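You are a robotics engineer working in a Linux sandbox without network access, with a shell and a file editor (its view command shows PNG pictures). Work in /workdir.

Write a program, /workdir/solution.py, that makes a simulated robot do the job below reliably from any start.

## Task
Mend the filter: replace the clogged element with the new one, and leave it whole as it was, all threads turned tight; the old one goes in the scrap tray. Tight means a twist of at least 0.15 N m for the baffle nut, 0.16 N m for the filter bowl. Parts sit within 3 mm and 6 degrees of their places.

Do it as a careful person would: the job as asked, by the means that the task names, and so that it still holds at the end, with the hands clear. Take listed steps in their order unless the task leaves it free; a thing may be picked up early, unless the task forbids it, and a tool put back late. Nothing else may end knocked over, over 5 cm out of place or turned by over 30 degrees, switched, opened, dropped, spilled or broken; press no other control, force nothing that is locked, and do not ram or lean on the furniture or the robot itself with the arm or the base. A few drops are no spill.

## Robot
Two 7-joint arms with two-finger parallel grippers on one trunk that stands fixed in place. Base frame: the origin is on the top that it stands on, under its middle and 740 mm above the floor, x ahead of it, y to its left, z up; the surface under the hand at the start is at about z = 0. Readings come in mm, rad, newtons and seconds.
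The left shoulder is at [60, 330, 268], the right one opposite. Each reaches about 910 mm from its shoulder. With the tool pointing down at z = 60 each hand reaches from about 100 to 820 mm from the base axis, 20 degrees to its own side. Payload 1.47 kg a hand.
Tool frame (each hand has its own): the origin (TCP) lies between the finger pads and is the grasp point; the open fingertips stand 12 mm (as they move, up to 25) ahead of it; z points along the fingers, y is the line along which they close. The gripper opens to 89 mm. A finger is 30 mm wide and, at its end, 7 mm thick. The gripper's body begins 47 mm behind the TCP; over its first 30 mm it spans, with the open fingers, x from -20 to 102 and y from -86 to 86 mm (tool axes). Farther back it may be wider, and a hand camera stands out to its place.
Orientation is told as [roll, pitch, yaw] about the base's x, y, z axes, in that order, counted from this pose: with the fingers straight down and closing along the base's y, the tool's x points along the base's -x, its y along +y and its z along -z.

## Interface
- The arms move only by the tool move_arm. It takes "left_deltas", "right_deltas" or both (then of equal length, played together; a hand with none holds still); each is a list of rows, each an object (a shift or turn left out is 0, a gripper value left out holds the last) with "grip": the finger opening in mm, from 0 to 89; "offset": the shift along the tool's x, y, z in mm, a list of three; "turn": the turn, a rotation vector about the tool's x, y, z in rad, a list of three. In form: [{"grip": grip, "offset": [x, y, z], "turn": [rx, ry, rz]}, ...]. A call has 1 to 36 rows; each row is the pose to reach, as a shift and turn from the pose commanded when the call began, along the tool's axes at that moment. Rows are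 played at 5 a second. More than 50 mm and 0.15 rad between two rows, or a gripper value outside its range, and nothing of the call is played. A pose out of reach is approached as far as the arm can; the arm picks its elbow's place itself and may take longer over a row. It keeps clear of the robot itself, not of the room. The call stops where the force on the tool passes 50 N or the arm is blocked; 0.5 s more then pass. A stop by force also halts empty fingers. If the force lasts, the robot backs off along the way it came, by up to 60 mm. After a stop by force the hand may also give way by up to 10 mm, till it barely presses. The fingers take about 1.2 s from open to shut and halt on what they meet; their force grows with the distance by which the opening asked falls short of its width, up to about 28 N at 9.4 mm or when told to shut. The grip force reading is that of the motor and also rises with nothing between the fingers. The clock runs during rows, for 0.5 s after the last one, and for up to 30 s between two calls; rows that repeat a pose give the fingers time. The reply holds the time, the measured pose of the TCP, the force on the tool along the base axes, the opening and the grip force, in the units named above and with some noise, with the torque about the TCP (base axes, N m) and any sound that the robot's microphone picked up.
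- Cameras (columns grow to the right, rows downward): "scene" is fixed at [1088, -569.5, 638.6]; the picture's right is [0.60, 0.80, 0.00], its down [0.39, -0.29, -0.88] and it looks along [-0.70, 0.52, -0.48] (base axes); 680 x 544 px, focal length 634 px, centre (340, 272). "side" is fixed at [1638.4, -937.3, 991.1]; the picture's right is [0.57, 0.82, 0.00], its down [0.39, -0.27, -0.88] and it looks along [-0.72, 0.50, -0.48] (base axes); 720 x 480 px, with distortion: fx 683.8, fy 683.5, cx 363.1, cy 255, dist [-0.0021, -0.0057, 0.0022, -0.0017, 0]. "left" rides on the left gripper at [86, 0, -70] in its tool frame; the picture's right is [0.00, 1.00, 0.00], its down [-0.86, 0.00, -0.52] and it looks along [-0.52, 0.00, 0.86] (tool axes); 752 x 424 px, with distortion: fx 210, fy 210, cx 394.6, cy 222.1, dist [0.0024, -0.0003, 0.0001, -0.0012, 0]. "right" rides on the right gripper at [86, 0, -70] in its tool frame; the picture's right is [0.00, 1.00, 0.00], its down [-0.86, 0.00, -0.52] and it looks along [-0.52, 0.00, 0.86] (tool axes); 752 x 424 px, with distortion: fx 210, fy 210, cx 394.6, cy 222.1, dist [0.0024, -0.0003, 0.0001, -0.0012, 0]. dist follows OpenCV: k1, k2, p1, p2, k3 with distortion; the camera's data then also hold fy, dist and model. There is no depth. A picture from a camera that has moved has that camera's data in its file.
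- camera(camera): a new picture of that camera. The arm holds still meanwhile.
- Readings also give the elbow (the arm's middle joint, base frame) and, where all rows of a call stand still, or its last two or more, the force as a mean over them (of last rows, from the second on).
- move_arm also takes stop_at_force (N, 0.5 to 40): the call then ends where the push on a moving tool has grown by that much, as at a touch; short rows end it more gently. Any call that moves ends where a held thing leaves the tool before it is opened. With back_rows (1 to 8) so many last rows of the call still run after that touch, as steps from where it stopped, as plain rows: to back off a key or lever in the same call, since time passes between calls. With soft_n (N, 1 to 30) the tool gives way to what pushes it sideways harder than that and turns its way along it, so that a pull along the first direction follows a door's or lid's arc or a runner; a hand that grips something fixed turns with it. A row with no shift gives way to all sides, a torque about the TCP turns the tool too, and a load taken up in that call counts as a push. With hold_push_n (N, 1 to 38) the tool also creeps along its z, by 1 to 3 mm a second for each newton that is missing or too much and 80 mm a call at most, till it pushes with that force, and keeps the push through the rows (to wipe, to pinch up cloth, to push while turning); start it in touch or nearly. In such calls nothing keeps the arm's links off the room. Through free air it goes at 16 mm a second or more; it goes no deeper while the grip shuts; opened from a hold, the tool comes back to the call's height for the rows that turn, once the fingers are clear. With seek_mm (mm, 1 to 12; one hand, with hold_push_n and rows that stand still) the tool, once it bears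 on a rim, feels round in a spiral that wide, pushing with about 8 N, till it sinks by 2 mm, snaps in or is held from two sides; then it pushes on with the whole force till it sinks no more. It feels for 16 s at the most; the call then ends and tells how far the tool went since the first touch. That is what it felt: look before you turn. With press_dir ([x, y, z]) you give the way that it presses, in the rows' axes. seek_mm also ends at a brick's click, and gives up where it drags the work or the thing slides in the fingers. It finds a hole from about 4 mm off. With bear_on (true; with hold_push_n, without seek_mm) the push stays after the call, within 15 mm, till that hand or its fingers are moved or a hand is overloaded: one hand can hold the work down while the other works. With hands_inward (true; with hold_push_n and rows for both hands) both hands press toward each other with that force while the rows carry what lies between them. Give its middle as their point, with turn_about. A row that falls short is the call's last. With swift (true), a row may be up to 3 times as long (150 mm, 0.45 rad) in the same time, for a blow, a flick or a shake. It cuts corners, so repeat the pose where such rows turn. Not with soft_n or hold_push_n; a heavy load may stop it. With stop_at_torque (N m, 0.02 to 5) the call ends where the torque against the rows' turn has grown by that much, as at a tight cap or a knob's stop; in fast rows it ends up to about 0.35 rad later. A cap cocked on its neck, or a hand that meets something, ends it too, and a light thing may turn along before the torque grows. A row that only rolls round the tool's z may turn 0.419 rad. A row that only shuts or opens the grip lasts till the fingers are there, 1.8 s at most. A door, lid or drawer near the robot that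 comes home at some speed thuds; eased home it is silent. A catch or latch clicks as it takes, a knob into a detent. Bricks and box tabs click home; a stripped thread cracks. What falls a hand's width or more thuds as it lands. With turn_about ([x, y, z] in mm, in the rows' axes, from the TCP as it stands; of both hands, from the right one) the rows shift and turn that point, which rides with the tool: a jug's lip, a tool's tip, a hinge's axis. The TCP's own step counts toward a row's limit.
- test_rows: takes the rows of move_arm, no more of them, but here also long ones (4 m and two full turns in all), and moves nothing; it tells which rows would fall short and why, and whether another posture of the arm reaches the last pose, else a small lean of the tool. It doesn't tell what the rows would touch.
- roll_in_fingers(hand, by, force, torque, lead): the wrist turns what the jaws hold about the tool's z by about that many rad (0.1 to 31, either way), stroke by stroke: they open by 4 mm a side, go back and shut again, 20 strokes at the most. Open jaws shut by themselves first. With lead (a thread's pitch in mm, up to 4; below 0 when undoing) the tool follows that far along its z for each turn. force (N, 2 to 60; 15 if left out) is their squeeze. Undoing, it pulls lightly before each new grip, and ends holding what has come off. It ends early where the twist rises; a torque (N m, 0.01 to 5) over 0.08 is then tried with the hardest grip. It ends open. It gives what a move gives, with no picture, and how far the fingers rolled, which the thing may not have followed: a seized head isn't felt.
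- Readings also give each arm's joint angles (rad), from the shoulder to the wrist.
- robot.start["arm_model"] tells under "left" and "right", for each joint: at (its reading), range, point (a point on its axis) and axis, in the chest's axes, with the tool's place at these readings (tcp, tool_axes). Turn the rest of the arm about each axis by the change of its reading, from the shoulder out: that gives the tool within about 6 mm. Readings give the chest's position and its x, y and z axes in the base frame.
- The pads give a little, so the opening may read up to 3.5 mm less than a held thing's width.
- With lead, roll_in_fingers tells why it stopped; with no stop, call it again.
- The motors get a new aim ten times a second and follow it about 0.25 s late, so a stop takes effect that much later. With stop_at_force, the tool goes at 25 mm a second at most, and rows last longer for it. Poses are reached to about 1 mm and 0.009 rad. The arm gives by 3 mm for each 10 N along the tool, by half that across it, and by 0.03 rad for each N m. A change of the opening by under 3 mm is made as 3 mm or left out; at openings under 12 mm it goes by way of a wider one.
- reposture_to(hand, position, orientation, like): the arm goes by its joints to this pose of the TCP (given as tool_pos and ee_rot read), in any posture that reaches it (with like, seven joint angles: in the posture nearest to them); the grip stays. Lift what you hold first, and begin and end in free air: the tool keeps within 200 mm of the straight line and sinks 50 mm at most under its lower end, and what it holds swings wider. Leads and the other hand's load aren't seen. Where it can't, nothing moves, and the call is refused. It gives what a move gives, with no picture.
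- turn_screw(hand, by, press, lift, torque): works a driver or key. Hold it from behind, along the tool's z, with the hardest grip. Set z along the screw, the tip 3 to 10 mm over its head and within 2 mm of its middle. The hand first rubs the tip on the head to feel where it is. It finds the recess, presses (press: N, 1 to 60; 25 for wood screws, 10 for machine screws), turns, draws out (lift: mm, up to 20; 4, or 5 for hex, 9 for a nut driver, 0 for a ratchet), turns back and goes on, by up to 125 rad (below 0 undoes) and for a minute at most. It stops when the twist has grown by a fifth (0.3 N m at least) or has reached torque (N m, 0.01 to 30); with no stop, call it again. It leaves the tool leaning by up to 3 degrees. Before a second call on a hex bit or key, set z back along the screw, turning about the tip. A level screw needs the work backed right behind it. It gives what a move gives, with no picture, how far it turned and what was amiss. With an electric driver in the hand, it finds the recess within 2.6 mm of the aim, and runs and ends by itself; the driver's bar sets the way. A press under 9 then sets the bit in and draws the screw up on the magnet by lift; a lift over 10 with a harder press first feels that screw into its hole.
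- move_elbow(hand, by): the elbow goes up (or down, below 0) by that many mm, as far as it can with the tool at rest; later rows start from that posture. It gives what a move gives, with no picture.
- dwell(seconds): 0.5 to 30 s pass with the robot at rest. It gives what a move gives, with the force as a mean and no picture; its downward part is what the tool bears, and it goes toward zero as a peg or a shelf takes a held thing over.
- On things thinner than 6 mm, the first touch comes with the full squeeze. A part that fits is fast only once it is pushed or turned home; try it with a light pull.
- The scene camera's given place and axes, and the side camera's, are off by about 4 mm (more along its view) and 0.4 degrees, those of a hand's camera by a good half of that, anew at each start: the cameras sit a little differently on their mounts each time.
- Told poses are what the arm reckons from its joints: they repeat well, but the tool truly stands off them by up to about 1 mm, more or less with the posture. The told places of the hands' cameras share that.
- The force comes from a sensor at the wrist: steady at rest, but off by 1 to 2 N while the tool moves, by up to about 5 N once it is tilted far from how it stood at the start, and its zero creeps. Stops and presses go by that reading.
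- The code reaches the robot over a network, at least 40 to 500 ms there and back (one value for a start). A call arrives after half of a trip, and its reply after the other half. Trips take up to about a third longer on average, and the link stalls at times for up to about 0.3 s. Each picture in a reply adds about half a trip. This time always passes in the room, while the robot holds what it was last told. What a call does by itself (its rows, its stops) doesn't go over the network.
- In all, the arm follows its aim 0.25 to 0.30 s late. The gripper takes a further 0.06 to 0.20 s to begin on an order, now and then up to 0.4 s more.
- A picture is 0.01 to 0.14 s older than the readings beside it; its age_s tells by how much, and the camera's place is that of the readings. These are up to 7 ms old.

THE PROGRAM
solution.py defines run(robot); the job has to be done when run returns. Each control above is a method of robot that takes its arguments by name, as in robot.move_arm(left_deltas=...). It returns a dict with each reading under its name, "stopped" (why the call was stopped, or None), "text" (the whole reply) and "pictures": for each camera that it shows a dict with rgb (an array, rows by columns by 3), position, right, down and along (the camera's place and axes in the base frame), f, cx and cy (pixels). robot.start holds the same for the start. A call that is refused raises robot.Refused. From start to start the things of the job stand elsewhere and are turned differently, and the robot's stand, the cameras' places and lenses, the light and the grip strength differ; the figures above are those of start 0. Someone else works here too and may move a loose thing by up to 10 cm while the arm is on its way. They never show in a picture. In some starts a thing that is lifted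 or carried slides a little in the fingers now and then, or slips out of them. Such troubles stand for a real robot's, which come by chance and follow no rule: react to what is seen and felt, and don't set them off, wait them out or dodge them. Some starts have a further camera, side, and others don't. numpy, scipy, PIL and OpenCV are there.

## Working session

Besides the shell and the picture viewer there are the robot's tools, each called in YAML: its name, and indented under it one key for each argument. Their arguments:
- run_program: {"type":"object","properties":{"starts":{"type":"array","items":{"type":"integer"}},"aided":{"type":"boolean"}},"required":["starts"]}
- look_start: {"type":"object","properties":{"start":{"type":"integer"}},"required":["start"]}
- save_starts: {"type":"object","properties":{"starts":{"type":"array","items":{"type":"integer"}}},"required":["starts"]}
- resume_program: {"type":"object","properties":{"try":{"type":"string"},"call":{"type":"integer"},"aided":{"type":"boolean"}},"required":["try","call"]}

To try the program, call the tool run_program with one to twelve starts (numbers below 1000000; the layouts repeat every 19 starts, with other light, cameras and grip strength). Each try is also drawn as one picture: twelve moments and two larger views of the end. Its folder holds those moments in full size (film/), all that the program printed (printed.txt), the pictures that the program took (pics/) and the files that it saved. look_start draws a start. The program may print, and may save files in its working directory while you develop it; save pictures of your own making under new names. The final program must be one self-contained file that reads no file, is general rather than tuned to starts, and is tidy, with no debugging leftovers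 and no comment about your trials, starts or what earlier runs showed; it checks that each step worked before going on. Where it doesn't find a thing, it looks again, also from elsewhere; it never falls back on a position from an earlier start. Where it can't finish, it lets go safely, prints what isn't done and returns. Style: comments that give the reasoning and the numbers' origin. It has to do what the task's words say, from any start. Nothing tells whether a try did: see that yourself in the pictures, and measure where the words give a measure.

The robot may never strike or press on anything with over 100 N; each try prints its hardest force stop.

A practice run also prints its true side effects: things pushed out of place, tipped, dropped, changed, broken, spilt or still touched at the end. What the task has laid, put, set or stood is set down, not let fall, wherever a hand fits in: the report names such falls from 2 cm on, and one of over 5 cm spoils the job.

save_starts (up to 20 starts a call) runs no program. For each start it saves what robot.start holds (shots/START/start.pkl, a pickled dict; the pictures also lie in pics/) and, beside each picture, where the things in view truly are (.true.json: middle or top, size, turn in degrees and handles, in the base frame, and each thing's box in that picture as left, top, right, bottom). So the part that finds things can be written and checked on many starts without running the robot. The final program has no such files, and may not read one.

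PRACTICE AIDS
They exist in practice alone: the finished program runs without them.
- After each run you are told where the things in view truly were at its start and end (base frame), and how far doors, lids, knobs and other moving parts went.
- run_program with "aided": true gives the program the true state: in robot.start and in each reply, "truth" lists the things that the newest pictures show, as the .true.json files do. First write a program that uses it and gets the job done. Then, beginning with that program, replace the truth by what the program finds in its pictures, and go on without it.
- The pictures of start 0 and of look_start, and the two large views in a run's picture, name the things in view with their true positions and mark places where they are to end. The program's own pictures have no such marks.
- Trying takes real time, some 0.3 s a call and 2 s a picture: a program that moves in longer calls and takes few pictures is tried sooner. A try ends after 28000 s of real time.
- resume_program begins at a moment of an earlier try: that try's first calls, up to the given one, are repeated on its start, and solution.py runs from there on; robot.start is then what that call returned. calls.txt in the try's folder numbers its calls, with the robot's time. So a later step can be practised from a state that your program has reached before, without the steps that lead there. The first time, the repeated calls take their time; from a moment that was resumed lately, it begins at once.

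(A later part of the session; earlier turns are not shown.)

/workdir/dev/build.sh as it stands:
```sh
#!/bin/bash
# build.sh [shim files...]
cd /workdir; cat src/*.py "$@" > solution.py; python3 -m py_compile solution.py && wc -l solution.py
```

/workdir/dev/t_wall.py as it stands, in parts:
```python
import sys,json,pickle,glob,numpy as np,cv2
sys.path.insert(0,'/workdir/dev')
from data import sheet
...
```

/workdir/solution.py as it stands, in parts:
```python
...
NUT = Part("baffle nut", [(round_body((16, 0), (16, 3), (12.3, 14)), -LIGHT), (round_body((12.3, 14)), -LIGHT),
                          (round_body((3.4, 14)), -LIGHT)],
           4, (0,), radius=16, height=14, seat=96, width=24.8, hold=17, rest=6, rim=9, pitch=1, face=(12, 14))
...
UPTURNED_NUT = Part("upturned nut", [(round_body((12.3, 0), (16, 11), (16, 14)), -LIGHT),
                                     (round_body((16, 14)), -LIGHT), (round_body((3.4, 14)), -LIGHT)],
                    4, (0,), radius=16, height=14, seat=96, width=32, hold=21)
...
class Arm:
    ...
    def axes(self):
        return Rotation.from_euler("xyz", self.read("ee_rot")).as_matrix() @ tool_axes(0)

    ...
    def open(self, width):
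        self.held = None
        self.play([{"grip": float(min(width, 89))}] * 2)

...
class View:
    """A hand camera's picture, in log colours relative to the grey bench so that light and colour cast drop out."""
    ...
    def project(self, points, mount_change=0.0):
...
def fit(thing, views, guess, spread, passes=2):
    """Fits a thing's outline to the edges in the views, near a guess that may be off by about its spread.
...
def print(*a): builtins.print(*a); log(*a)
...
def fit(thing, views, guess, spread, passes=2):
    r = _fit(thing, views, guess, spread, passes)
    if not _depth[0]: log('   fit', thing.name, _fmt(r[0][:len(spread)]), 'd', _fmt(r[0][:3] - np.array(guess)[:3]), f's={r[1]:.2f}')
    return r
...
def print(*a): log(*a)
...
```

run_program:
  starts: [0,1,2,3,4,5,6,7,8,9,10,11]
  aided: true

```text
start 0: the program ran to its end; ended at 578 s after 193 calls; force stops 0; side effects: filter baffle is still touched; picture: runs/044_start0/film.png
truly, at the start (base frame, mm): new element middle [647.0, -44.0, 17.0], turned 54.0 degrees; baffle nut middle [500.0, -57.0, 103.0], turned 0.0 degrees; filter bowl middle [500.0, -57.0, 101.0], turned 0.0 degrees; bowl guard middle [500.0, -57.0, 82.0], turned 0.0 degrees; clogged element middle [500.0, -57.0, 79.0], turned 0.0 degrees; filter scrap top [199.0, -135.0, 4.0], turned 12.0 degrees; leaflet middle [623.0, 190.0, 133.0], turned -4.0 degrees; scrap tray middle [199.0, -135.0, 15.0], turned 12.0 degrees
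truly, at the end (base frame, mm): new element middle [647.0, -44.0, 17.0], turned 54.0 degrees; baffle nut middle [472.0, -108.0, 356.0], turned -169.0 degrees; filter bowl middle [681.0, -258.0, 51.0], turned -12.0 degrees; bowl guard middle [500.0, -258.0, 32.0], turned -22.0 degrees; clogged element middle [500.0, -57.0, 79.0], turned 0.0 degrees; filter scrap top [199.0, -135.0, 4.0], turned 12.0 degrees; leaflet middle [623.0, 190.0, 133.0], turned -4.0 degrees
e nut t0 z7 gap64 FAIL he baffle nut down drag1 back_off9 survey1

start 1: the program ran to its end; ended at 582 s after 191 calls; force stops 0; side effects: filter baffle is still touched; picture: runs/044_start1/film.png
truly, at the start (base frame, mm): new element middle [429.0, -139.0, 17.0], turned 120.0 degrees; baffle nut middle [207.0, -76.0, 103.0], turned -45.0 degrees; filter bowl middle [207.0, -76.0, 101.0], turned -45.0 degrees; bowl guard middle [207.0, -76.0, 82.0], turned -45.0 degrees; clogged element middle [207.0, -76.0, 79.0], turned -45.0 degrees; filter scrap top [85.0, 149.0, 4.0], turned -34.0 degrees; leaflet middle [490.0, 75.0, 133.0], turned -60.0 degrees
truly, at the end (base frame, mm): new element middle [429.0, -139.0, 17.0], turned 120.0 degrees; baffle nut middle [481.0, -128.0, 357.0], turned -36.0 degrees; filter bowl middle [328.0, -176.0, 51.0], turned -63.0 degrees; bowl guard middle [366.0, -296.0, 32.0], turned -99.0 degrees; clogged element middle [207.0, -76.0, 79.0], turned -45.0 degrees; filter scrap top [85.0, 149.0, 4.0], turned -34.0 degrees; leaflet middle [490.0, 75.0, 133.0], turned -60.0 degrees
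e nut t0 z7 gap4 ok t0 back_off1; e nut FAILpick

start 2: the program ran to its end; ended at 633 s after 190 calls; force stops 0; side effects: filter baffle is still touched; picture: runs/044_start2/film.png
truly, at the start (base frame, mm): new element middle [496.0, 158.0, 17.0], turned -33.0 degrees; baffle nut middle [600.0, 57.0, 103.0], turned 180.0 degrees; filter bowl middle [600.0, 57.0, 101.0], turned 180.0 degrees; bowl guard middle [600.0, 57.0, 82.0], turned 180.0 degrees; clogged element middle [600.0, 57.0, 79.0], turned 180.0 degrees; filter scrap top [767.0, 48.0, 4.0], turned -174.0 degrees
truly, at the end (base frame, mm): new element middle [496.0, 158.0, 17.0], turned -33.0 degrees; baffle nut middle [528.0, 341.0, 226.0], turned -152.0 degrees; filter bowl middle [379.0, 37.0, 51.0], turned 175.0 degrees; bowl guard middle [640.0, 257.0, 32.0], turned -160.0 degrees; clogged element middle [600.0, 57.0, 79.0], turned -180.0 degrees; filter scrap top [767.0, 48.0, 4.0], turned -174.0 degrees; scrap tray middle [767.0, 48.0, 15.0], turned -174.0 degrees
e nut t0 z7 gap92 ok t0 back_off1; e nut t0 z7 gap39 FAIL he baffle nut down back_off9

start 3: the program ran to its end; ended at 525 s after 144 calls; force stops 0; side effects: filter baffle is still touched; picture: runs/044_start3/film.png
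truly, at the start (base frame, mm): new element middle [369.0, -247.0, 17.0], turned -152.0 degrees; baffle nut middle [172.0, -182.0, 103.0], turned -45.0 degrees; filter bowl middle [172.0, -182.0, 101.0], turned -45.0 degrees; bowl guard middle [172.0, -182.0, 82.0], turned -45.0 degrees; clogged element middle [172.0, -182.0, 79.0], turned -45.0 degrees; filter scrap top [108.0, 106.0, 4.0], turned -74.0 degrees; leaflet middle [474.0, 41.0, 133.0], turned -48.0 degrees
truly, at the end (base frame, mm): new element middle [369.0, -247.0, 17.0], turned -152.0 degrees; baffle nut middle [493.0, -507.0, 227.0], turned 125.0 degrees; filter bowl middle [353.0, -403.0, 51.0], turned -101.0 degrees; bowl guard middle [272.0, -62.0, 32.0], turned -46.0 degrees; clogged element middle [172.0, -182.0, 79.0], turned -45.0 degrees; filter scrap top [108.0, 106.0, 4.0], turned -74.0 degrees
e nut t0 z7 gap16 FAIL he baffle nut down back_off9

start 4: the program ran to its end; ended at 1263 s after 523 calls; force stops 0; side effects: none; picture: runs/044_start4/film.png
truly, at the start (base frame, mm): new element middle [424.0, -161.0, 17.0], turned 67.0 degrees; baffle nut middle [313.0, -182.0, 103.0], turned -45.0 degrees; filter bowl middle [313.0, -182.0, 101.0], turned -45.0 degrees; bowl guard middle [313.0, -182.0, 82.0], turned -45.0 degrees; clogged element middle [313.0, -182.0, 79.0], turned -45.0 degrees; filter scrap top [154.0, 95.0, 4.0], turned -23.0 degrees; leaflet middle [524.0, 116.0, 133.0], turned -65.0 degrees
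truly, at the end (base frame, mm): new element middle [424.0, -161.0, 17.0], turned 67.0 degrees; baffle nut middle [952.0, -460.0, 7.0], turned 14.0 degrees; filter bowl middle [593.0, -242.0, 51.0], turned -55.0 degrees; bowl guard middle [453.0, -341.0, 32.0], turned -77.0 degrees; clogged element middle [313.0, -182.0, 79.0], turned -45.0 degrees; filter scrap top [154.0, 95.0, 4.0], turned -23.0 degrees
e nut t180 z7 gap174 ok t0 back_off3 survey1 right_nut2; e nut t180 z7 gap280 FAIL ut is out of reach drag16 back_off9 survey6

start 5: the program ran to its end; ended at 755 s after 246 calls; force stops 0; side effects: none; picture: runs/044_start5/film.png
truly, at the start (base frame, mm): new element middle [488.0, -53.0, 17.0], turned -142.0 degrees; baffle nut middle [600.0, 57.0, 103.0], turned 180.0 degrees; filter bowl middle [600.0, 57.0, 101.0], turned 180.0 degrees; bowl guard middle [600.0, 57.0, 82.0], turned 180.0 degrees; clogged element middle [600.0, 57.0, 79.0], turned 180.0 degrees; filter scrap top [832.0, 154.0, 4.0], turned 147.0 degrees
truly, at the end (base frame, mm): new element middle [488.0, -53.0, 17.0], turned -142.0 degrees; baffle nut middle [512.0, 7.0, 14.0], turned 1.0 degrees; filter bowl middle [379.0, 78.0, 51.0], turned 180.0 degrees; bowl guard middle [601.0, 257.0, 32.0], turned -161.0 degrees; clogged element middle [600.0, 57.0, 79.0], turned -180.0 degrees; filter scrap top [832.0, 154.0, 4.0], turned 147.0 degrees
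e nut t0 z7 gap172 ok t0 back_off1; e nut t109 z14 gap15 FAIL isn't where it was back_off9

start 6: the program ran to its end; ended at 1354 s after 607 calls; force stops 0; side effects: none; picture: runs/044_start6/film.png
truly, at the start (base frame, mm): new element middle [128.0, -91.0, 17.0], turned 119.0 degrees; baffle nut middle [193.0, -150.0, 103.0], turned -90.0 degrees; filter bowl middle [193.0, -150.0, 101.0], turned -90.0 degrees; bowl guard middle [193.0, -150.0, 82.0], turned -90.0 degrees; clogged element middle [193.0, -150.0, 79.0], turned -90.0 degrees; filter scrap top [192.0, 142.0, 4.0], turned -113.0 degrees; leaflet middle [590.0, -84.0, 133.0], turned -80.0 degrees
truly, at the end (base frame, mm): 
e nut t0 z7 gap86 ok t0 back_off1; e nut t180 z7 gap72 ok t0 back_off2 right_nut1; e nut t180 z7 gap79 ok t0 back_off2 survey1 right_nut1; e nut t180 z7 gap80 ok t0 back_off2 survey1 right_nut1; e nut t0 z7 gap92 ok t0 back_off1; e nut t180 z7 gap11 FAIL t lies upside down drag2 back_off9 right_nut2

start 7: the program ran to its end; ended at 819 s after 301 calls; force stops 0; side effects: none; picture: runs/044_start7/film.png
truly, at the start (base frame, mm): new element middle [514.0, -351.0, 17.0], turned 170.0 degrees; baffle nut middle [278.0, -146.0, 103.0], turned -45.0 degrees; filter bowl middle [278.0, -146.0, 101.0], turned -45.0 degrees; bowl guard middle [278.0, -146.0, 82.0], turned -45.0 degrees; clogged element middle [278.0, -146.0, 79.0], turned -45.0 degrees; filter scrap top [180.0, 86.0, 4.0], turned -81.0 degrees; leaflet middle [510.0, 89.0, 133.0], turned -51.0 degrees; scrap tray middle [180.0, 86.0, 15.0], turned -81.0 degrees
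truly, at the end (base frame, mm): new element middle [514.0, -351.0, 17.0], turned 170.0 degrees; baffle nut middle [732.0, -317.0, 14.0], turned -13.0 degrees; filter bowl middle [378.0, -67.0, 51.0], turned -34.0 degrees; bowl guard middle [398.0, -286.0, 32.0], turned -78.0 degrees; clogged element middle [278.0, -146.0, 79.0], turned -45.0 degrees; filter scrap top [180.0, 86.0, 4.0], turned -81.0 degrees
e nut t0 z7 gap99 ok t0 back_off1; e nut t109 z14 gap189 FAIL sed the baffle nut back_off9 survey2

start 8: the program ran to its end; ended at 600 s after 159 calls; force stops 0; side effects: filter baffle is still touched; picture: runs/044_start8/film.png
truly, at the start (base frame, mm): new element middle [538.0, 174.0, 17.0], turned -69.0 degrees; baffle nut middle [600.0, 57.0, 103.0], turned 180.0 degrees; filter bowl middle [600.0, 57.0, 101.0], turned 180.0 degrees; bowl guard middle [600.0, 57.0, 82.0], turned 180.0 degrees; clogged element middle [600.0, 57.0, 79.0], turned 180.0 degrees; filter scrap top [870.0, -4.0, 4.0], turned -173.0 degrees
truly, at the end (base frame, mm): new element middle [538.0, 174.0, 17.0], turned -69.0 degrees; baffle nut middle [481.0, 126.0, 356.0], turned 135.0 degrees; filter bowl middle [380.0, 57.0, 51.0], turned 179.0 degrees; bowl guard middle [680.0, 257.0, 32.0], turned -160.0 degrees; clogged element middle [600.0, 57.0, 79.0], turned -180.0 degrees; filter scrap top [870.0, -4.0, 4.0], turned -173.0 degrees
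e nut t0 z7 gap90 FAIL he baffle nut down back_off9

start 9: the program ran to its end; ended at 982 s after 315 calls; force stops 0; side effects: none; picture: runs/044_start9/film.png
truly, at the start (base frame, mm): new element middle [618.0, -50.0, 17.0], turned -48.0 degrees; baffle nut middle [600.0, 57.0, 103.0], turned 180.0 degrees; filter bowl middle [600.0, 57.0, 101.0], turned 180.0 degrees; bowl guard middle [600.0, 57.0, 82.0], turned 180.0 degrees; clogged element middle [600.0, 57.0, 79.0], turned 180.0 degrees; filter scrap top [783.0, 122.0, 4.0], turned 161.0 degrees; leaflet middle [592.0, -322.0, 133.0], turned -171.0 degrees
truly, at the end (base frame, mm): new element middle [618.0, -50.0, 17.0], turned -48.0 degrees; baffle nut middle [552.0, 242.0, 7.0], turned 71.0 degrees; filter bowl middle [379.0, 58.0, 51.0], turned -175.0 degrees; bowl guard middle [592.0, 259.0, 32.0], turned -157.0 degrees; clogged element middle [600.0, 57.0, 79.0], turned -180.0 degrees; filter scrap top [783.0, 122.0, 4.0], turned 161.0 degrees
e nut t0 z7 gap2 FAIL ut is out of reach drag12 back_off9

start 10: the program ran to its end; ended at 1402 s after 691 calls; force stops 0; side effects: none; picture: runs/044_start10/film.png
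truly, at the start (base frame, mm): new element middle [378.0, -82.0, 17.0], turned 87.0 degrees; baffle nut middle [243.0, -111.0, 103.0], turned -45.0 degrees; filter bowl middle [243.0, -111.0, 101.0], turned -45.0 degrees; bowl guard middle [243.0, -111.0, 82.0], turned -45.0 degrees; clogged element middle [243.0, -111.0, 79.0], turned -45.0 degrees; filter scrap top [137.0, 87.0, 4.0], turned -84.0 degrees; leaflet middle [586.0, 61.0, 133.0], turned -31.0 degrees; scrap tray middle [137.0, 87.0, 15.0], turned -84.0 degrees
truly, at the end (base frame, mm): new element middle [378.0, -82.0, 17.0], turned 87.0 degrees; baffle nut middle [503.0, -171.0, 7.0], turned -33.0 degrees; filter bowl middle [323.0, -10.0, 51.0], turned -32.0 degrees; bowl guard middle [383.0, -270.0, 32.0], turned -85.0 degrees; clogged element middle [243.0, -111.0, 79.0], turned -45.0 degrees; filter scrap top [137.0, 87.0, 4.0], turned -84.0 degrees
e nut t180 z7 gap27 ok t0 back_off2 right_nut1; e nut t180 z7 gap113 ok t0 back_off2 right_nut1; e nut t180 z7 gap78 ok t0 back_off2 right_nut1; e nut t180 z7 gap60 ok t0 back_off2 survey1 right_nut1; e nut t0 z7 gap85 ok t0 drag2 back_off2 survey1; e nut t180 z7 gap108 ok t0 back_off2 right_nut1

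start 11: the program ran to its end; ended at 1172 s after 481 calls; force stops 0; side effects: none; picture: runs/044_start11/film.png
truly, at the start (base frame, mm): new element middle [403.0, -256.0, 17.0], turned 147.0 degrees; baffle nut middle [313.0, -182.0, 103.0], turned -45.0 degrees; filter bowl middle [313.0, -182.0, 101.0], turned -45.0 degrees; bowl guard middle [313.0, -182.0, 82.0], turned -45.0 degrees; clogged element middle [313.0, -182.0, 79.0], turned -45.0 degrees; filter scrap top [179.0, -48.0, 4.0], turned -19.0 degrees; leaflet middle [540.0, -8.0, 133.0], turned -48.0 degrees; scrap tray middle [179.0, -48.0, 15.0], turned -19.0 degrees
truly, at the end (base frame, mm): new element middle [403.0, -256.0, 17.0], turned 147.0 degrees; baffle nut middle [581.0, -702.0, 14.0], turned -15.0 degrees; filter bowl middle [513.0, -342.0, 51.0], turned -72.0 degrees; bowl guard middle [373.0, -423.0, 32.0], turned -92.0 degrees; clogged element middle [313.0, -182.0, 79.0], turned -45.0 degrees; filter scrap top [179.0, -48.0, 4.0], turned -19.0 degrees
e nut t0 z7 gap110 ok t0 back_off1; e nut t109 z14 gap299 FAIL isn't where it was drag12 back_off9 survey8
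```

```bash
cd /workdir && for s in 0 8; do echo == $s; awk '/DROPPED/{f=1} f' runs/044_start$s/log.txt | grep -v "^   shot" | cut -c1-150 | head -60; done
```

```text
== 0
DROPPED e nut t0 z7 gap64 [178. 246.   7.]
>> back_off False
  499.1 r move [320.3, 143.0, 159.7] roll=3.24 t=0.51 w=14.0 F=[0.4, -0.8, -0.4] J=[0.4, 0.6, -0.0] 
  501.7 r move [320.1, 142.7, 250.2] roll=3.24 t=0.51 w=14.0 F=[0.4, -0.7, -0.4] J=[0.4, 0.6, 0.3] 
>> set_aside baffle nut
>> locate baffle nut
-- go_to [322.39, 148.13, 239.74] 260 3.14 -> False cpu 0.0
-- go_to [322.39, 148.13, 239.74] 260 1.6 -> False cpu 0.0
-- go_to [322.39, 148.13, 239.74] 260 4.7 -> False cpu 0.0
-- go_to [572.39, 148.13, 239.74] 260 3.14 -> False cpu 0.0
-- go_to [447.39, 364.63, 239.74] 260 3.14 -> False cpu 0.0
-- go_to [197.39, 364.63, 239.74] 260 3.14 -> False cpu 0.0
  505.4 r move [198.5, -69.2, 260.3] roll=3.15 t=0.00 w=88.7 F=[0.1, 0.3, 0.0] J=[0.5, 0.5, 0.3] 
-- go_to [197.39, -68.38, 239.74] 260 3.14 -> True cpu 0.0
   search baffle nut 8806 [71.47, -255.61, 0.0, 0.0, 0.0] s=0.23
  509.5 r move [448.3, -68.0, 259.4] roll=3.14 t=0.00 w=88.7 F=[0.1, 0.4, -0.2] J=[0.1, 0.4, 0.0] 
-- go_to [447.39, -68.38, 239.74] 260 3.14 -> True cpu 0.0
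   search baffle nut 7894 [279.95, -156.63, 0.0, 0.0, 0.0] s=0.27
>> survey _
  517.6 l move [345.8, 128.4, 539.6] roll=3.14 t=-0.00 w=88.7 F=[0.2, 0.1, -0.4] J=[0.6, 0.0, 0.0] 
-- go_to [346.21, 128.55, 540.0] 540.0 3.14 -> True cpu 0.0
  521.4 r move [368.2, -163.3, 540.8] roll=3.14 t=-0.01 w=88.7 F=[0.1, 0.6, -0.1] J=[0.1, 0.3, 0.1] 
-- go_to [367.97, -163.7, 540.0] 540.0 3.14 -> True cpu 0.0
   search baffle nut 56600 [181.75, 244.51, 0.0, 0.0, 0.0] s=0.59
>> pick right baffle nut _
-- plan _ 120 48.8 -> None cpu 0.2
>> pick right baffle nut _
-- plan _ 120 48.8 -> None cpu 0.1
>> drag right baffle nut
-- plan _ 120 0 -> [195.26, 231.0, 33.29, 5.5, 0.63] cpu 0.0
  535.8 r move [196.2, 232.1, 153.5] roll=4.17 t=0.63 w=0.0 F=[0.6, -0.4, -0.3] J=[0.6, 0.6, 0.6] 
   fit baffle nut [178.1, 245.99, 0.0, 0.0, 0.0] d [-3.65, 1.48, 0.0] s=0.08
   search baffle nut 3269 [172.33, 258.17, 0.0, 0.0, 0.0] s=0.17
Setback: the baffle nut isn't where it was.
>> back_off
  538.1 r move [196.5, 232.1, 153.5] roll=4.17 t=0.63 w=14.0 F=[0.9, -0.3, -0.5] J=[0.6, 0.6, 0.6] 
  540.6 r move [196.3, 231.9, 250.0] roll=4.17 t=0.63 w=14.0 F=[0.6, -0.4, -0.4] J=[0.6, 0.6, 0.6] 
>> set_aside baffle nut
>> locate baffle nut
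  544.8 r move [191.6, 237.0, 260.1] roll=3.14 t=0.00 w=88.7 F=[0.3, 0.5, -0.1] J=[1.0, 0.4, -0.2] 
-- go_to [191.33, 236.89, 240.28] 260 3.14 -> True cpu 0.0
   search baffle nut 9002 [178.32, 245.69, 0.0, 0.0, 0.0] s=0.61
>> pick right baffle nut _
-- plan _ 120 48.8 -> [177.7, 242.64, 28.59, 4.51, 0.26] cpu 0.1
  548.0 r move [178.3, 242.0, 148.6] roll=3.15 t=0.26 w=48.8 F=[0.4, -0.1, -0.5] J=[1.0, 0.4, -0.2] 
   fit baffle nut [177.82, 246.39, 0.0, 0.0, 0.0] d [-0.5, 0.71, 0.0] s=0.59
-- review right baffle nut -> False cpu 0.1
  550.3 r move [177.1, 244.3, 70.5] roll=3.14 t=0.27 w=48.8 F=[0.8, 0.0, -0.4] J=[1.0, 0.3, -0.3] 
   fit baffle nut [178.33, 246.6, 0.0, 0.0, 0.0] d [0.5, 0.21, 0.0] s=0.58
  552.0 r move [177.5, 243.4, 55.6] roll=3.15 t=0.27 w=48.8 F=[0.7, 0.0, -0.2] J=[1.0, 0.3, -0.4] 
  554.4 r move [177.5, 243.5, 28.4] roll=3.14 t=0.26 w=48.8 F=[0.8, -0.1, -0.3] J=[1.1, 0.3, -0.4] 
  556.3 r move [177.7, 244.5, 30.3] roll=3.14 t=0.26 w=24.8 F=[0.1, -0.6, 3.0] J=[1.1, 0.3, -0.4] 
  559.2 r move [177.6, 243.0, 148.9] roll=3.14 t=0.26 w=24.8 F=[0.5, -0.2, -0.7] J=[1.0, 0.4, -0.2] 
>> put_down right _
-- plan _ 120 36.8 -> None cpu 0.0
Setback: there is no way to set the baffle nut down.
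>> back_off
  561.8 r move [177.4, 243.4, 249.8] roll=3.14 t=0.26 w=24.8 F=[0.6, 0.0, -0.8] J=[0.9, 0.5, -0.1] 
>> set_aside baffle nut
>> locate baffle nut
== 8
DROPPED e nut t0 z7 gap90 [751. 370.   7.]
>> back_off False
  517.0 l move [464.3, 251.6, 158.9] roll=3.23 t=0.63 w=14.1 F=[-0.6, -0.3, -0.4] J=[-0.0, 0.3, 0.0] 
  519.6 l move [464.7, 252.8, 249.8] roll=3.23 t=0.62 w=14.1 F=[-0.7, -0.2, -0.4] J=[0.1, 0.2, 0.1] 
>> set_aside baffle nut
>> locate baffle nut
  522.5 l move [471.2, 251.9, 260.1] roll=3.14 t=0.00 w=89.0 F=[-0.2, -0.3, -0.3] J=[0.1, 0.1, 0.0] 
-- go_to [471.66, 252.02, 240.05] 260 3.14 -> True cpu 0.0
   search baffle nut 7717 [555.62, 226.34, 0.0, 0.0, 0.0] s=0.09
  528.7 l move [472.0, 251.9, 259.3] roll=1.61 t=-0.00 w=89.0 F=[-0.1, -0.4, -0.2] J=[0.2, 0.0, -0.0] 
-- go_to [471.66, 252.02, 240.05] 260 1.6 -> True cpu 0.0
   search baffle nut 7717 [507.73, 249.93, 0.0, 0.0, 0.0] s=0.11
  537.5 l move [471.4, 251.9, 260.4] roll=4.56 t=-0.00 w=89.0 F=[-0.2, -0.3, -0.2] J=[-0.1, 0.2, 0.1] 
  539.5 l move [471.8, 252.6, 260.4] roll=4.70 t=0.00 w=89.0 F=[0.0, -0.2, -0.2] J=[-0.1, 0.2, 0.0] 
-- go_to [471.66, 252.02, 240.05] 260 4.7 -> True cpu 0.0
   search baffle nut 7717 [503.85, 258.92, 0.0, 0.0, 0.0] s=0.13
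   search baffle nut 8789 [404.73, 49.92, 0.0, 0.0, 0.0] s=0.20
  547.2 l move [721.2, 251.8, 259.4] roll=3.14 t=-0.00 w=89.0 F=[-0.3, -0.3, -0.5] J=[-0.0, 0.3, -0.2] 
-- go_to [721.66, 252.02, 240.05] 260 3.14 -> True cpu 0.0
   search baffle nut 7568 [752.05, 369.25, 0.0, 0.0, 0.0] s=0.64
>> pick left baffle nut _
-- plan _ 120 48.8 -> [748.95, 369.07, 28.59, 3.2, 0.26] cpu 0.0
  550.9 l move [749.7, 369.0, 149.0] roll=3.14 t=0.27 w=48.6 F=[-0.3, -0.5, -0.2] J=[-0.2, 0.2, -0.2] 
   fit baffle nut [751.54, 370.34, 0.0, 0.0, 0.0] d [-0.51, 1.1, 0.0] s=0.51
   fit bowl guard [680.35, 260.0, 0.0, 0.0, 0.0] d [-1.03, 3.37, 0.0] s=0.18
   search bowl guard 1153 [680.45, 260.17, 0.0, 0.0, 0.0] s=0.18
-- review left baffle nut -> False cpu 0.6
  553.9 l move [748.0, 371.0, 69.8] roll=3.14 t=0.26 w=48.6 F=[-0.3, -0.3, -0.2] J=[-0.2, 0.2, -0.2] 
   fit baffle nut [751.34, 370.33, 0.0, 0.0, 0.0] d [-0.2, -0.01, 0.0] s=0.49
   search baffle nut 2018 [751.35, 370.33, 0.0, 0.0, 0.0] s=0.49
  556.5 l move [748.7, 369.8, 55.6] roll=3.14 t=0.26 w=48.6 F=[-0.3, -0.4, -0.1] J=[-0.2, 0.2, -0.2] 
  558.9 l move [748.2, 369.8, 28.8] roll=3.13 t=0.26 w=48.6 F=[-0.4, -0.3, -0.2] J=[-0.2, 0.2, -0.3] 
  560.7 l move [748.7, 369.9, 30.8] roll=3.13 t=0.26 w=25.0 F=[-0.2, -0.4, 2.4] J=[-0.2, 0.2, -0.3] 
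  563.8 l move [748.7, 370.3, 148.2] roll=3.13 t=0.26 w=25.0 F=[-0.3, -0.4, -0.5] J=[-0.2, 0.2, -0.2] 
>> put_down left _
-- plan _ 120 36.8 -> None cpu 0.0
Setback: there is no way to set the baffle nut down.
>> back_off
  566.5 l move [748.7, 370.6, 250.5] roll=3.13 t=0.26 w=25.0 F=[-0.3, -0.2, -0.5] J=[-0.2, 0.2, -0.2] 
>> set_aside baffle nut
>> locate baffle nut
>> put_down left _
-- plan _ 120 36.8 -> None cpu 0.0
Setback: there is no way to set the baffle nut down.
>> back_off
>> unwind
  571.9 l move [483.3, 123.9, 249.5] roll=3.14 t=0.00 w=25.0 F=[-0.1, -0.2, -0.5] J=[-0.0, 0.5, 0.0] 
-- go_to [482.94, 125.01, 380.0] 250.5 3.14 -> True cpu 0.0
  574.6 l move [482.5, 125.3, 379.8] roll=3.14 t=0.00 w=25.0 F=[0.0, -0.4, -0.4] J=[-0.0, 0.5, 0.0] 
-- go_to [482.94, 125.01, 380.0] 380.0 3.14 -> True cpu 0.0
  576.2 l repo [483.4, 124.6, 379.8] roll=3.14 t=0.00 w=25.0 F=[-0.1, -0.2, -0.5] J=[-0.0, 0.5, 0.0] 
>> set_aside baffle nut
>> locate baffle nut
>> put_down left _
-- plan _ 120 36.8 -> None cpu 0.0
Setback: there is no way to set the baffle nut down.
>> back_off
>> set_aside baffle nut
>> locate baffle nut
>> put_down left _
```

```bash
cd /workdir && echo == 9; awk '/DROPPED/{f=1} f' runs/044_start9/log.txt | grep -v "^   shot" | cut -c1-150 | head -48; echo == 4;  awk '/DROPPED/{f++} f==2' runs/044_start4/log.txt | grep -E "^(>>|Setb|-- plan|DROP)" | cut -c1-120 | head -40
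```

```text
== 9
DROPPED e nut t0 z7 gap2 [537. 246.   7.]
>> back_off False
  514.9 l move [449.4, 247.8, 158.6] roll=3.10 t=0.53 w=14.1 F=[0.9, -0.3, 0.2] J=[0.2, -0.0, 0.1] 
  517.5 l move [449.4, 247.2, 250.6] roll=3.10 t=0.53 w=14.1 F=[1.1, -0.2, 0.1] J=[0.2, -0.0, 0.1] 
>> set_aside baffle nut
>> locate baffle nut
  520.2 l move [455.6, 246.0, 260.3] roll=3.14 t=-0.00 w=88.9 F=[0.8, 1.2, -0.5] J=[0.2, 0.0, 0.0] 
-- go_to [455.32, 245.69, 240.27] 260 3.14 -> True cpu 0.0
   search baffle nut 7747 [536.34, 247.77, 0.0, 0.0, 0.0] s=0.25
  526.5 l move [455.5, 246.0, 259.7] roll=1.60 t=-0.00 w=88.9 F=[0.9, 1.1, -0.7] J=[0.3, -0.1, -0.0] 
-- go_to [455.32, 245.69, 240.27] 260 1.6 -> True cpu 0.0
   search baffle nut 7747 [535.6, 246.42, 0.0, 0.0, 0.0] s=0.55
>> pick left baffle nut _
-- plan _ 120 48.8 -> [535.6, 246.42, 29.0, 3.28, 0.0] cpu 0.0
  533.5 l move [535.2, 246.2, 148.8] roll=3.46 t=0.00 w=48.8 F=[0.9, 1.2, -0.5] J=[0.2, -0.1, 0.0] 
   fit baffle nut [535.95, 247.34, 0.0, 0.0, 0.0] d [0.35, 0.92, 0.0] s=0.17
   search baffle nut 3439 [532.26, 241.91, 0.0, 0.0, 0.0] s=0.09
Setback: the baffle nut isn't where it was.
>> back_off
  536.2 l move [535.2, 246.1, 148.8] roll=3.46 t=0.00 w=62.7 F=[0.9, 1.1, -0.6] J=[0.2, -0.1, 0.0] 
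  538.8 l move [535.6, 246.1, 249.7] roll=3.46 t=-0.00 w=62.7 F=[1.0, 1.2, -0.5] J=[0.2, -0.1, 0.0] 
>> set_aside baffle nut
>> locate baffle nut
  541.0 l move [535.6, 246.1, 260.0] roll=3.15 t=0.00 w=88.9 F=[1.0, 1.2, -0.7] J=[0.2, -0.1, 0.0] 
-- go_to [535.56, 246.12, 237.7] 260 3.14 -> True cpu 0.0
   search baffle nut 7456 [410.04, 46.37, 0.0, 0.0, 0.0] s=0.13
  547.0 l move [535.2, 245.9, 260.5] roll=1.59 t=-0.00 w=88.9 F=[0.8, 1.0, -0.6] J=[0.2, -0.0, -0.0] 
-- go_to [535.56, 246.12, 237.7] 260 1.6 -> True cpu 0.0
   search baffle nut 7456 [535.38, 245.55, 0.0, 0.0, 0.0] s=0.56
>> pick left baffle nut _
-- plan _ 120 48.8 -> [532.31, 245.12, 28.59, 3.28, 0.26] cpu 0.0
  553.9 l move [532.2, 245.2, 148.3] roll=3.46 t=0.26 w=48.8 F=[1.0, 0.2, 0.0] J=[0.2, 0.0, -0.2] 
   fit baffle nut [535.74, 247.87, 0.0, 0.0, 0.0] d [0.36, 2.32, 0.0] s=0.36
   search baffle nut 3438 [535.85, 247.75, 0.0, 0.0, 0.0] s=0.37
   fit bowl guard [579.68, 257.51, 0.0, 0.0, 0.0] d [-1.03, -0.0, 0.0] s=0.62
-- review left baffle nut -> False cpu 0.7
  557.1 l move [532.1, 247.0, 70.4] roll=3.46 t=0.26 w=48.8 F=[1.1, 0.3, -0.1] J=[0.2, -0.0, -0.3] 
   fit baffle nut [536.82, 246.44, 0.0, 0.0, 0.0] d [1.08, -1.43, 0.0] s=0.16
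   search baffle nut 3439 [619.27, 251.7, 0.0, 0.0, 0.0] s=0.09
Setback: the baffle nut has moved.
>> back_off
  559.7 l move [532.2, 247.0, 70.6] roll=3.46 t=0.26 w=62.7 F=[1.1, 0.4, -0.2] J=[0.2, -0.0, -0.3] 
  563.8 l move [532.4, 247.5, 249.6] roll=3.45 t=0.27 w=62.7 F=[1.0, 0.4, -0.3] J=[0.2, 0.0, -0.1] 
>> set_aside baffle nut
>> locate baffle nut
>> pick left baffle nut _
-- plan _ 120 48.8 -> None cpu 0.0
>> pick left baffle nut _
== 4
DROPPED e nut t180 z7 gap280 [ 952. -460.    7.]
>> back_off False
>> set_aside baffle nut
>> locate baffle nut
>> survey _
>> pick right baffle nut _
-- plan _ 120 48.8 -> None cpu 0.0
>> pick right baffle nut _
-- plan _ 120 48.8 -> None cpu 0.0
>> pick left baffle nut _
-- plan _ 120 48.8 -> None cpu 0.0
>> pick left baffle nut _
-- plan _ 120 48.8 -> None cpu 0.0
>> drag right baffle nut
-- plan _ 120 0 -> None cpu 0.0
>> drag left baffle nut
-- plan _ 120 0 -> None cpu 0.0
Setback: the baffle nut is out of reach.
>> back_off
>> set_aside baffle nut
>> locate baffle nut
>> survey _
>> pick right baffle nut _
-- plan _ 120 48.8 -> None cpu 0.0
>> pick right baffle nut _
-- plan _ 120 48.8 -> None cpu 0.1
>> pick left baffle nut _
-- plan _ 120 48.8 -> None cpu 0.0
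>> pick left baffle nut _
-- plan _ 120 48.8 -> None cpu 0.1
>> drag right baffle nut
-- plan _ 120 0 -> None cpu 0.0
>> drag left baffle nut
-- plan _ 120 0 -> None cpu 0.0
Setback: the baffle nut is out of reach.
>> back_off
>> set_aside baffle nut
>> locate baffle nut
>> survey _
>> pick right baffle nut _
```

```bash
cd /workdir && cat src/d_view.py src/e_eyes.py; echo == 6;  awk '/DROPPED/{f++} f==6' runs/044_start6/log.txt | grep -E "^(Setb|DROP|>> (drag|put|pick))" | cut -c1-120 | head -40
```

```text
# ---------------------------------------------------------------------------------------------------------------------
# Seeing
# ---------------------------------------------------------------------------------------------------------------------

def sample(image, pixels):
    """An image's values at any array of pixel places, and 0 outside it. (remap limits the length of a row.)"""
    count = pixels[..., 0].size
    flat = np.zeros((-(-count // 1000) * 1000, 2), np.float32)
    flat[:count] = pixels.reshape(-1, 2)
    values = cv2.remap(image, flat.reshape(-1, 1000, 2), None, cv2.INTER_LINEAR)
    return values.reshape(-1, *image.shape[2:])[:count].reshape(pixels.shape[:-1] + image.shape[2:])


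class View:
    """A hand camera's picture, in log colours relative to the grey bench so that light and colour cast drop out."""

    def __init__(self, picture, arm):
        self.position = np.array(picture["position"], float)
        self.axes = np.array([picture[name] for name in ("right", "down", "along")])
        self.focal = np.array([picture["f"], picture.get("fy", picture["f"])])
        self.centre = np.array([picture["cx"], picture["cy"]])
        self.dist = picture.get("dist", np.zeros(5))
        self.mount = arm.mount
        rgb = np.asarray(picture["rgb"], np.float32) + 1
        self.clear = np.pad(np.ones(np.subtract(rgb.shape[:2], 4), np.float32), 2)    # 0 where nothing can be seen
        self.hide_hand(arm)
        # Most of what lies ahead between the shoulders is bare bench.
        pixels = self.project(grid((440, 0), 320, 12)[:, :3])
        bench = sample(rgb, pixels)[sample(self.clear, pixels) > 0.99]
        if len(bench) < 100:
            bench = rgb[self.clear > 0][::50]
        grey = np.median(bench / bench[:, 1:2], axis=0) * np.median(bench[:, 1])
        # The 0.15 keeps the grain of black things small.
        self.colour = cv2.GaussianBlur(np.log(rgb / grey + 0.15).astype(np.float32), (0, 0), 0.8)
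        # The change over three pixels, which is about the width of a blurred edge.
        self.slopes = [cv2.Sobel(self.colour, -1, *order, scale=3 / 8) for order in ((1, 0), (0, 1))]

    def project(self, points, mount_change=0.0):
        mount = self.mount + mount_change
        axes = Rotation.from_rotvec(mount[3:]).as_matrix() @ self.axes
        local = (points - self.position - mount[:3] @ self.axes) @ axes.T
        x, y = np.moveaxis(local[..., :2] / np.maximum(local[..., 2:], 1), -1, 0).clip(-3, 3)
        k1, k2, p1, p2, k3 = self.dist
        r2 = x * x + y * y
        gain = 1 + r2 * (k1 + r2 * (k2 + r2 * k3))
        return self.centre + self.focal * np.stack([x * gain + 2 * p1 * x * y + p2 * (r2 + 2 * x * x),
                                                    y * gain + 2 * p2 * x * y + p1 * (r2 + 2 * y * y)], axis=-1)

    def hide(self, points):
        """Leaves the convex body with these points out of all matching."""
        points = points[(points - self.position) @ self.axes[2] > 1]
        if len(points) > 2:
            cv2.fillConvexPoly(self.clear, cv2.convexHull(self.project(points).round().astype(np.int32)), 0)

    def without(self, bodies):
        view = copy(self)
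        view.clear = self.clear.copy()
        for points in bodies:
            view.hide(points)
        return view

    def hide_hand(self, arm):
        half, tip = arm.width / 2, tip_reach(arm.width)
        # A finger's sections from tip to root, as (inner y, outer y, z), and then the palm.
        cuts = [(half, half + 8, tip + 1), (half, half + 14, tip - 22), (half, half + 27, tip - 42),
                (min(half, 25), half + 45, -50)]
        blocks = [[(x, side * y, z) for x in (-17, 17) for inner, outer, z in pair for y in (inner - 1, outer + 1)]
                  for side in (-1, 1) for pair in zip(cuts, cuts[1:])]
        blocks.append([(x, y, z) for x in (-20, 31) for y in (-60, 60) for z in (-47, -65)])
        for block in blocks:
            self.hide(arm.pos + np.array(block) @ arm.axes.T)

    def shows_bench(self, points):
        """Whether each point is in sight and as grey as the bench; floor and walls are 0.3 or more off grey."""
        pixels = self.project(points)
        return (sample(self.clear, pixels) > 0.99) & (np.ptp(sample(self.colour, pixels), axis=-1) < 0.15)


def grid(centre, reach, step, z=0.0, yaws=(0,), tilt=0.0):
    """Poses on a square grid."""
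    x, y = (np.arange(middle - reach, middle + reach + 1, step) for middle in centre[:2])
    return np.stack(np.meshgrid(x, y, z, yaws, tilt), axis=-1).reshape(-1, 5).astype(float)


def squash(values):
    """Limits values to 1 either way, so that many faint edges outweigh one glaring one."""
    return values / np.sqrt(1 + values * values)


def strength(change):
    """How strong a change of colour is. Hue counts more than brightness, which shadows change too."""
    return squash(np.linalg.norm(change @ np.array([[1, 1, 1], [-3, 0, 3], [-2, 4, -2]]).T / 0.9, axis=-1))


def rough_scores(thing, views, poses):
    """For each pose, how well the colours a step inside and outside of the thing's patches differ as they should."""
    total, seen = np.zeros((2, len(poses)))
    patches = thing.shown(poses[0, 4])
    for points, colour in patches:
        points = points[::max(len(points) // 12, 1)]
        spokes = points - points.mean(axis=0)
        step = 1.1 * thing.step * unit(spokes)
        inner = placed(points - np.where(abs(step) < abs(spokes), step, spokes), poses)
        outer = placed(points + step, poses)
        for view in views:
            image = np.dstack([view.colour @ colour, view.clear]).astype(np.float32)
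            inside, outside = sample(image, view.project(inner)), sample(image, view.project(outer))
            clear = inside[..., 1] * outside[..., 1]
            total += np.mean(clear * squash(inside[..., 0] - outside[..., 0]), axis=1)
            seen += np.mean(clear, axis=1)
    # A guess that is mostly hidden must not win on the few points that show.
    return total / np.maximum(seen + 0.1 * len(patches), len(patches))


OUTLINE_POINTS = 48


def outline(view, patch, pose):
    """Evenly spaced points of a patch on its outline in a picture, with the inward direction at each."""
    pixels = view.project(placed(patch, pose)).astype(np.float32)
    hull = cv2.convexHull(pixels, returnPoints=False)[:, 0]
    hull = np.r_[hull, hull[0]]
    sides = np.diff(pixels[hull], axis=0)
    gone = np.r_[0, np.cumsum(np.linalg.norm(sides, axis=1) + 1e-3)]
    marks = np.interp((np.arange(OUTLINE_POINTS) + 0.5) / OUTLINE_POINTS * gone[-1], gone, np.arange(len(hull)))
    side, share = marks.astype(int), marks[:, None] % 1
    points = patch[hull[side]] * (1 - share) + patch[hull[side + 1]] * share
    return points, unit(sides[side] @ [[0, 1], [-1, 0]] + 1e-6)


def edge_matcher(patches, view, values, steps):
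    """A function that tells, for trial changes of the values, how sharp and how rightly coloured the outline is.

    The values are the thing's pose and a change of the camera's mount; a change is counted in these steps. The outline
    is drawn once and taken to move in proportion, so that hundreds of trials cost little.
    """
    points, inward = (np.vstack(x) for x in zip(*[outline(view, patch, values) for patch, _ in patches]))
    colours = np.repeat([colour for _, colour in patches], OUTLINE_POINTS, axis=0)
    pixels = np.array([view.project(placed(points, v), v[5:]) for v in (values, *(values + steps / 100))])
    clear = sample(view.clear, pixels[0]) > 0.99
    pixels, inward, colours = pixels[:, clear], inward[clear], colours[clear]

    def match(changes):
        there = pixels[0] + np.tensordot(changes, 100 * (pixels[1:] - pixels[0]), 1)
        x, y = (sample(slope, there) for slope in view.slopes)
        across, along = x * inward[:, :1] + y * inward[:, 1:], x * inward[:, 1:] - y * inward[:, :1]
        return strength(across) - strength(along), squash(np.einsum("tpc,pc->tp", across, colours))

    return match if clear.any() else None


def fit(thing, views, guess, spread, passes=2):
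    """Fits a thing's outline to the edges in the views, near a guess that may be off by about its spread.

    Trials are drawn round the best so far and narrowed to their best tenth. Five spreads free the pose, and six more
    the camera's mount. Gives the values and a score: about 0.4 to 0.8 on the thing, under 0.35 on others.
    """
    guess, spread = (np.pad(np.array(x, float), (0, 11 - len(x))) for x in (guess, spread))
    patches, steps = thing.shown(guess[4]), np.diag(spread)[spread > 0]
    best, scatter = np.zeros(len(steps)), np.eye(len(steps))
    random = np.random.default_rng(0)
    for _ in range(passes):
        anchor = best
        matchers = [m for m in (edge_matcher(patches, view, guess + anchor @ steps, steps) for view in views) if m]
        if not matchers:
            return guess, 0.0
        scatter = scatter + 0.02 * np.eye(len(steps))
        for _ in range(7):
            trials = random.multivariate_normal(best, scatter, 400)
            sharp, coloured = (np.hstack(x) for x in zip(*[match(trials - anchor) for match in matchers]))
            # An edge of the wrong colour still draws the outline, since what lies behind a thing isn't always bench.
            merit = np.mean(sharp + np.maximum(coloured, 0), axis=1) - 0.004 * np.sum(trials ** 2, axis=1)
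            chosen = np.argsort(-merit)[:40]
            best, scatter = trials[chosen].mean(axis=0), 0.8 * np.cov(trials[chosen].T) + 0.2 * scatter
    # A lying thing has fewer outlines, which match more easily.
    evidence = (sharp + coloured)[chosen[0]] / 2 * (0.75 if guess[4] else 1)
    return guess + best @ steps, evidence.sum() / max(len(evidence), 0.83 * OUTLINE_POINTS * len(patches))


def best_of(fits):
    return max(fits, key=lambda result: result[1])


def search(thing, views, guesses, turn):
    """Fits the most promising of many guesses, which are a turn apart in yaw; gives the best pose and its score."""
    if not len(guesses):
        return None, 0.0
    scores = np.hstack([rough_scores(thing, views, some) for some in np.array_split(guesses, len(guesses) // 8000 + 1)])
    found = []
    for _ in range(8):
        guess = guesses[np.argmax(scores)]
        values, score = fit(thing, views, guess, 0.6 * np.array([thing.step, thing.step, 0, turn, 0]))
        found.append((values[:5], score))
        near = np.linalg.norm(guesses[:, :2] - guess[:2], axis=1) < 2.5 * thing.step
        scores[near & (abs(wrap(guesses[:, 3] - guess[3])) <= 1.5 * turn)] = -1
    return best_of(found)
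== 6
DROPPED e nut t180 z7 gap11 [275. 214.   7.]
>> pick right baffle nut _
>> pick right baffle nut _
>> pick left baffle nut _
>> pick left baffle nut _
>> drag right baffle nut
>> drag left baffle nut
Setback: the baffle nut is out of reach.
>> pick right baffle nut _
>> pick right baffle nut _
>> pick left baffle nut _
Setback: the baffle nut isn't where it was.
>> pick right baffle nut _
Setback: the baffle nut has moved.
>> pick right baffle nut _
Setback: the baffle nut lies upside down.
>> pick right upturned nut _
Setback: the upturned nut isn't where it was.
>> pick right baffle nut _
Setback: the baffle nut lies upside down.
>> pick right upturned nut _
Setback: the upturned nut isn't where it was.
>> pick right baffle nut _
Setback: the baffle nut lies upside down.
```

```bash
cd /workdir && dev/build.sh && cp solution.py /tmp/sol.py && cat > dev/nutlib.py <<'E'
import sys, pickle, glob, types, numpy as np, cv2
sys.path.insert(0,'/tmp')
import sol
from sol import *
def load(pattern):
    out=[]
    for f in sorted(glob.glob(pattern)):
        for i,s in enumerate(pickle.load(open(f,'rb'))):
            t=s['truth'].get('baffle nut')
            if t and not s['held'] and t['centre'][2]<25:
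                s['id']=f.split('/')[-2][4:].replace('start','')+f':{i}'; s['nut']=t; out.append(s)
    return out
def view_of(s):
    arm=types.SimpleNamespace(mount=s['mount'],pos=s['pos'],axes=s['axes'],width=s['width'])
    return View(s['pic'],arm)
def crop(s,v,size=110,half=30):
    c=np.array(s['nut']['centre'],float); p=v.project(c[None])[0]
    d=np.linalg.norm(c-v.position); r=max(half*v.focal[0]/((c-v.position)@v.axes[2]),8)
    M=np.array([[size/2/r,0,size/2-p[0]*size/2/r],[0,size/2/r,size/2-p[1]*size/2/r]])
    return cv2.warpAffine(np.asarray(s['pic']['rgb']),M,(size,size),flags=cv2.INTER_CUBIC),M,d
E
cat > /tmp/m.py <<'E'
sys_path=__import__('sys').path; sys_path.insert(0,'/workdir/dev')
from nutlib import *
S=load('runs/044_*/shots.pkl')
print(len(S), S[0]['nut'])
tiles={0:[],109:[],180:[]}
for s in S:
    c=np.array(s['nut']['centre'],float)
    if np.linalg.norm(c[:2]-s['pos'][:2])>60: continue
    v=view_of(s); im,M,d=crop(s,v)
    t=s['nut']['tilt']; k=0 if t<30 else 180 if t>150 else 109
    a=fit(NUT,[v],(*c[:2],0,0,0),(2,2),passes=2)[1]; b=fit(UPTURNED_NUT,[v],(*c[:2],0,0,0),(2,2),passes=2)[1]
    im=im.copy(); cv2.putText(im,f"{a:.2f} {b:.2f}",(2,10),0,0.38,(255,255,0),1); cv2.putText(im,f"{s['id']} d{d:.0f}",(2,106),0,0.35,(255,255,0),1)
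    tiles[k].append((a if k==0 else b,im))
rows=[]
for k in tiles:
    T=[t for _,t in sorted(tiles[k],key=lambda x:x[0])]; print(k,len(T))
    T=T[:22]+T[22::max(1,(len(T)-22)//11)][:11] if k!=109 else T[::max(1,len(T)//22)][:22]
    while len(T)%11: T.append(T[0]*0)
    rows+=[np.hstack(T[i:i+11]) for i in range(0,len(T),11)]; rows.append(rows[-1][:8]*0+255)
cv2.imwrite('/tmp/nuts.png',np.vstack(rows)[:,:,::-1])
E
python3 /tmp/m.py
```

```text
1391 solution.py
603 {'name': 'baffle nut', 'centre': [261.0, 102.0, 7.0], 'size': [33.0, 31.0, 14.0], 'yaw': 39.0, 'tilt': 0, 'foot_top_z': [0.0, 14.0]}
0 192
109 44
180 55
```

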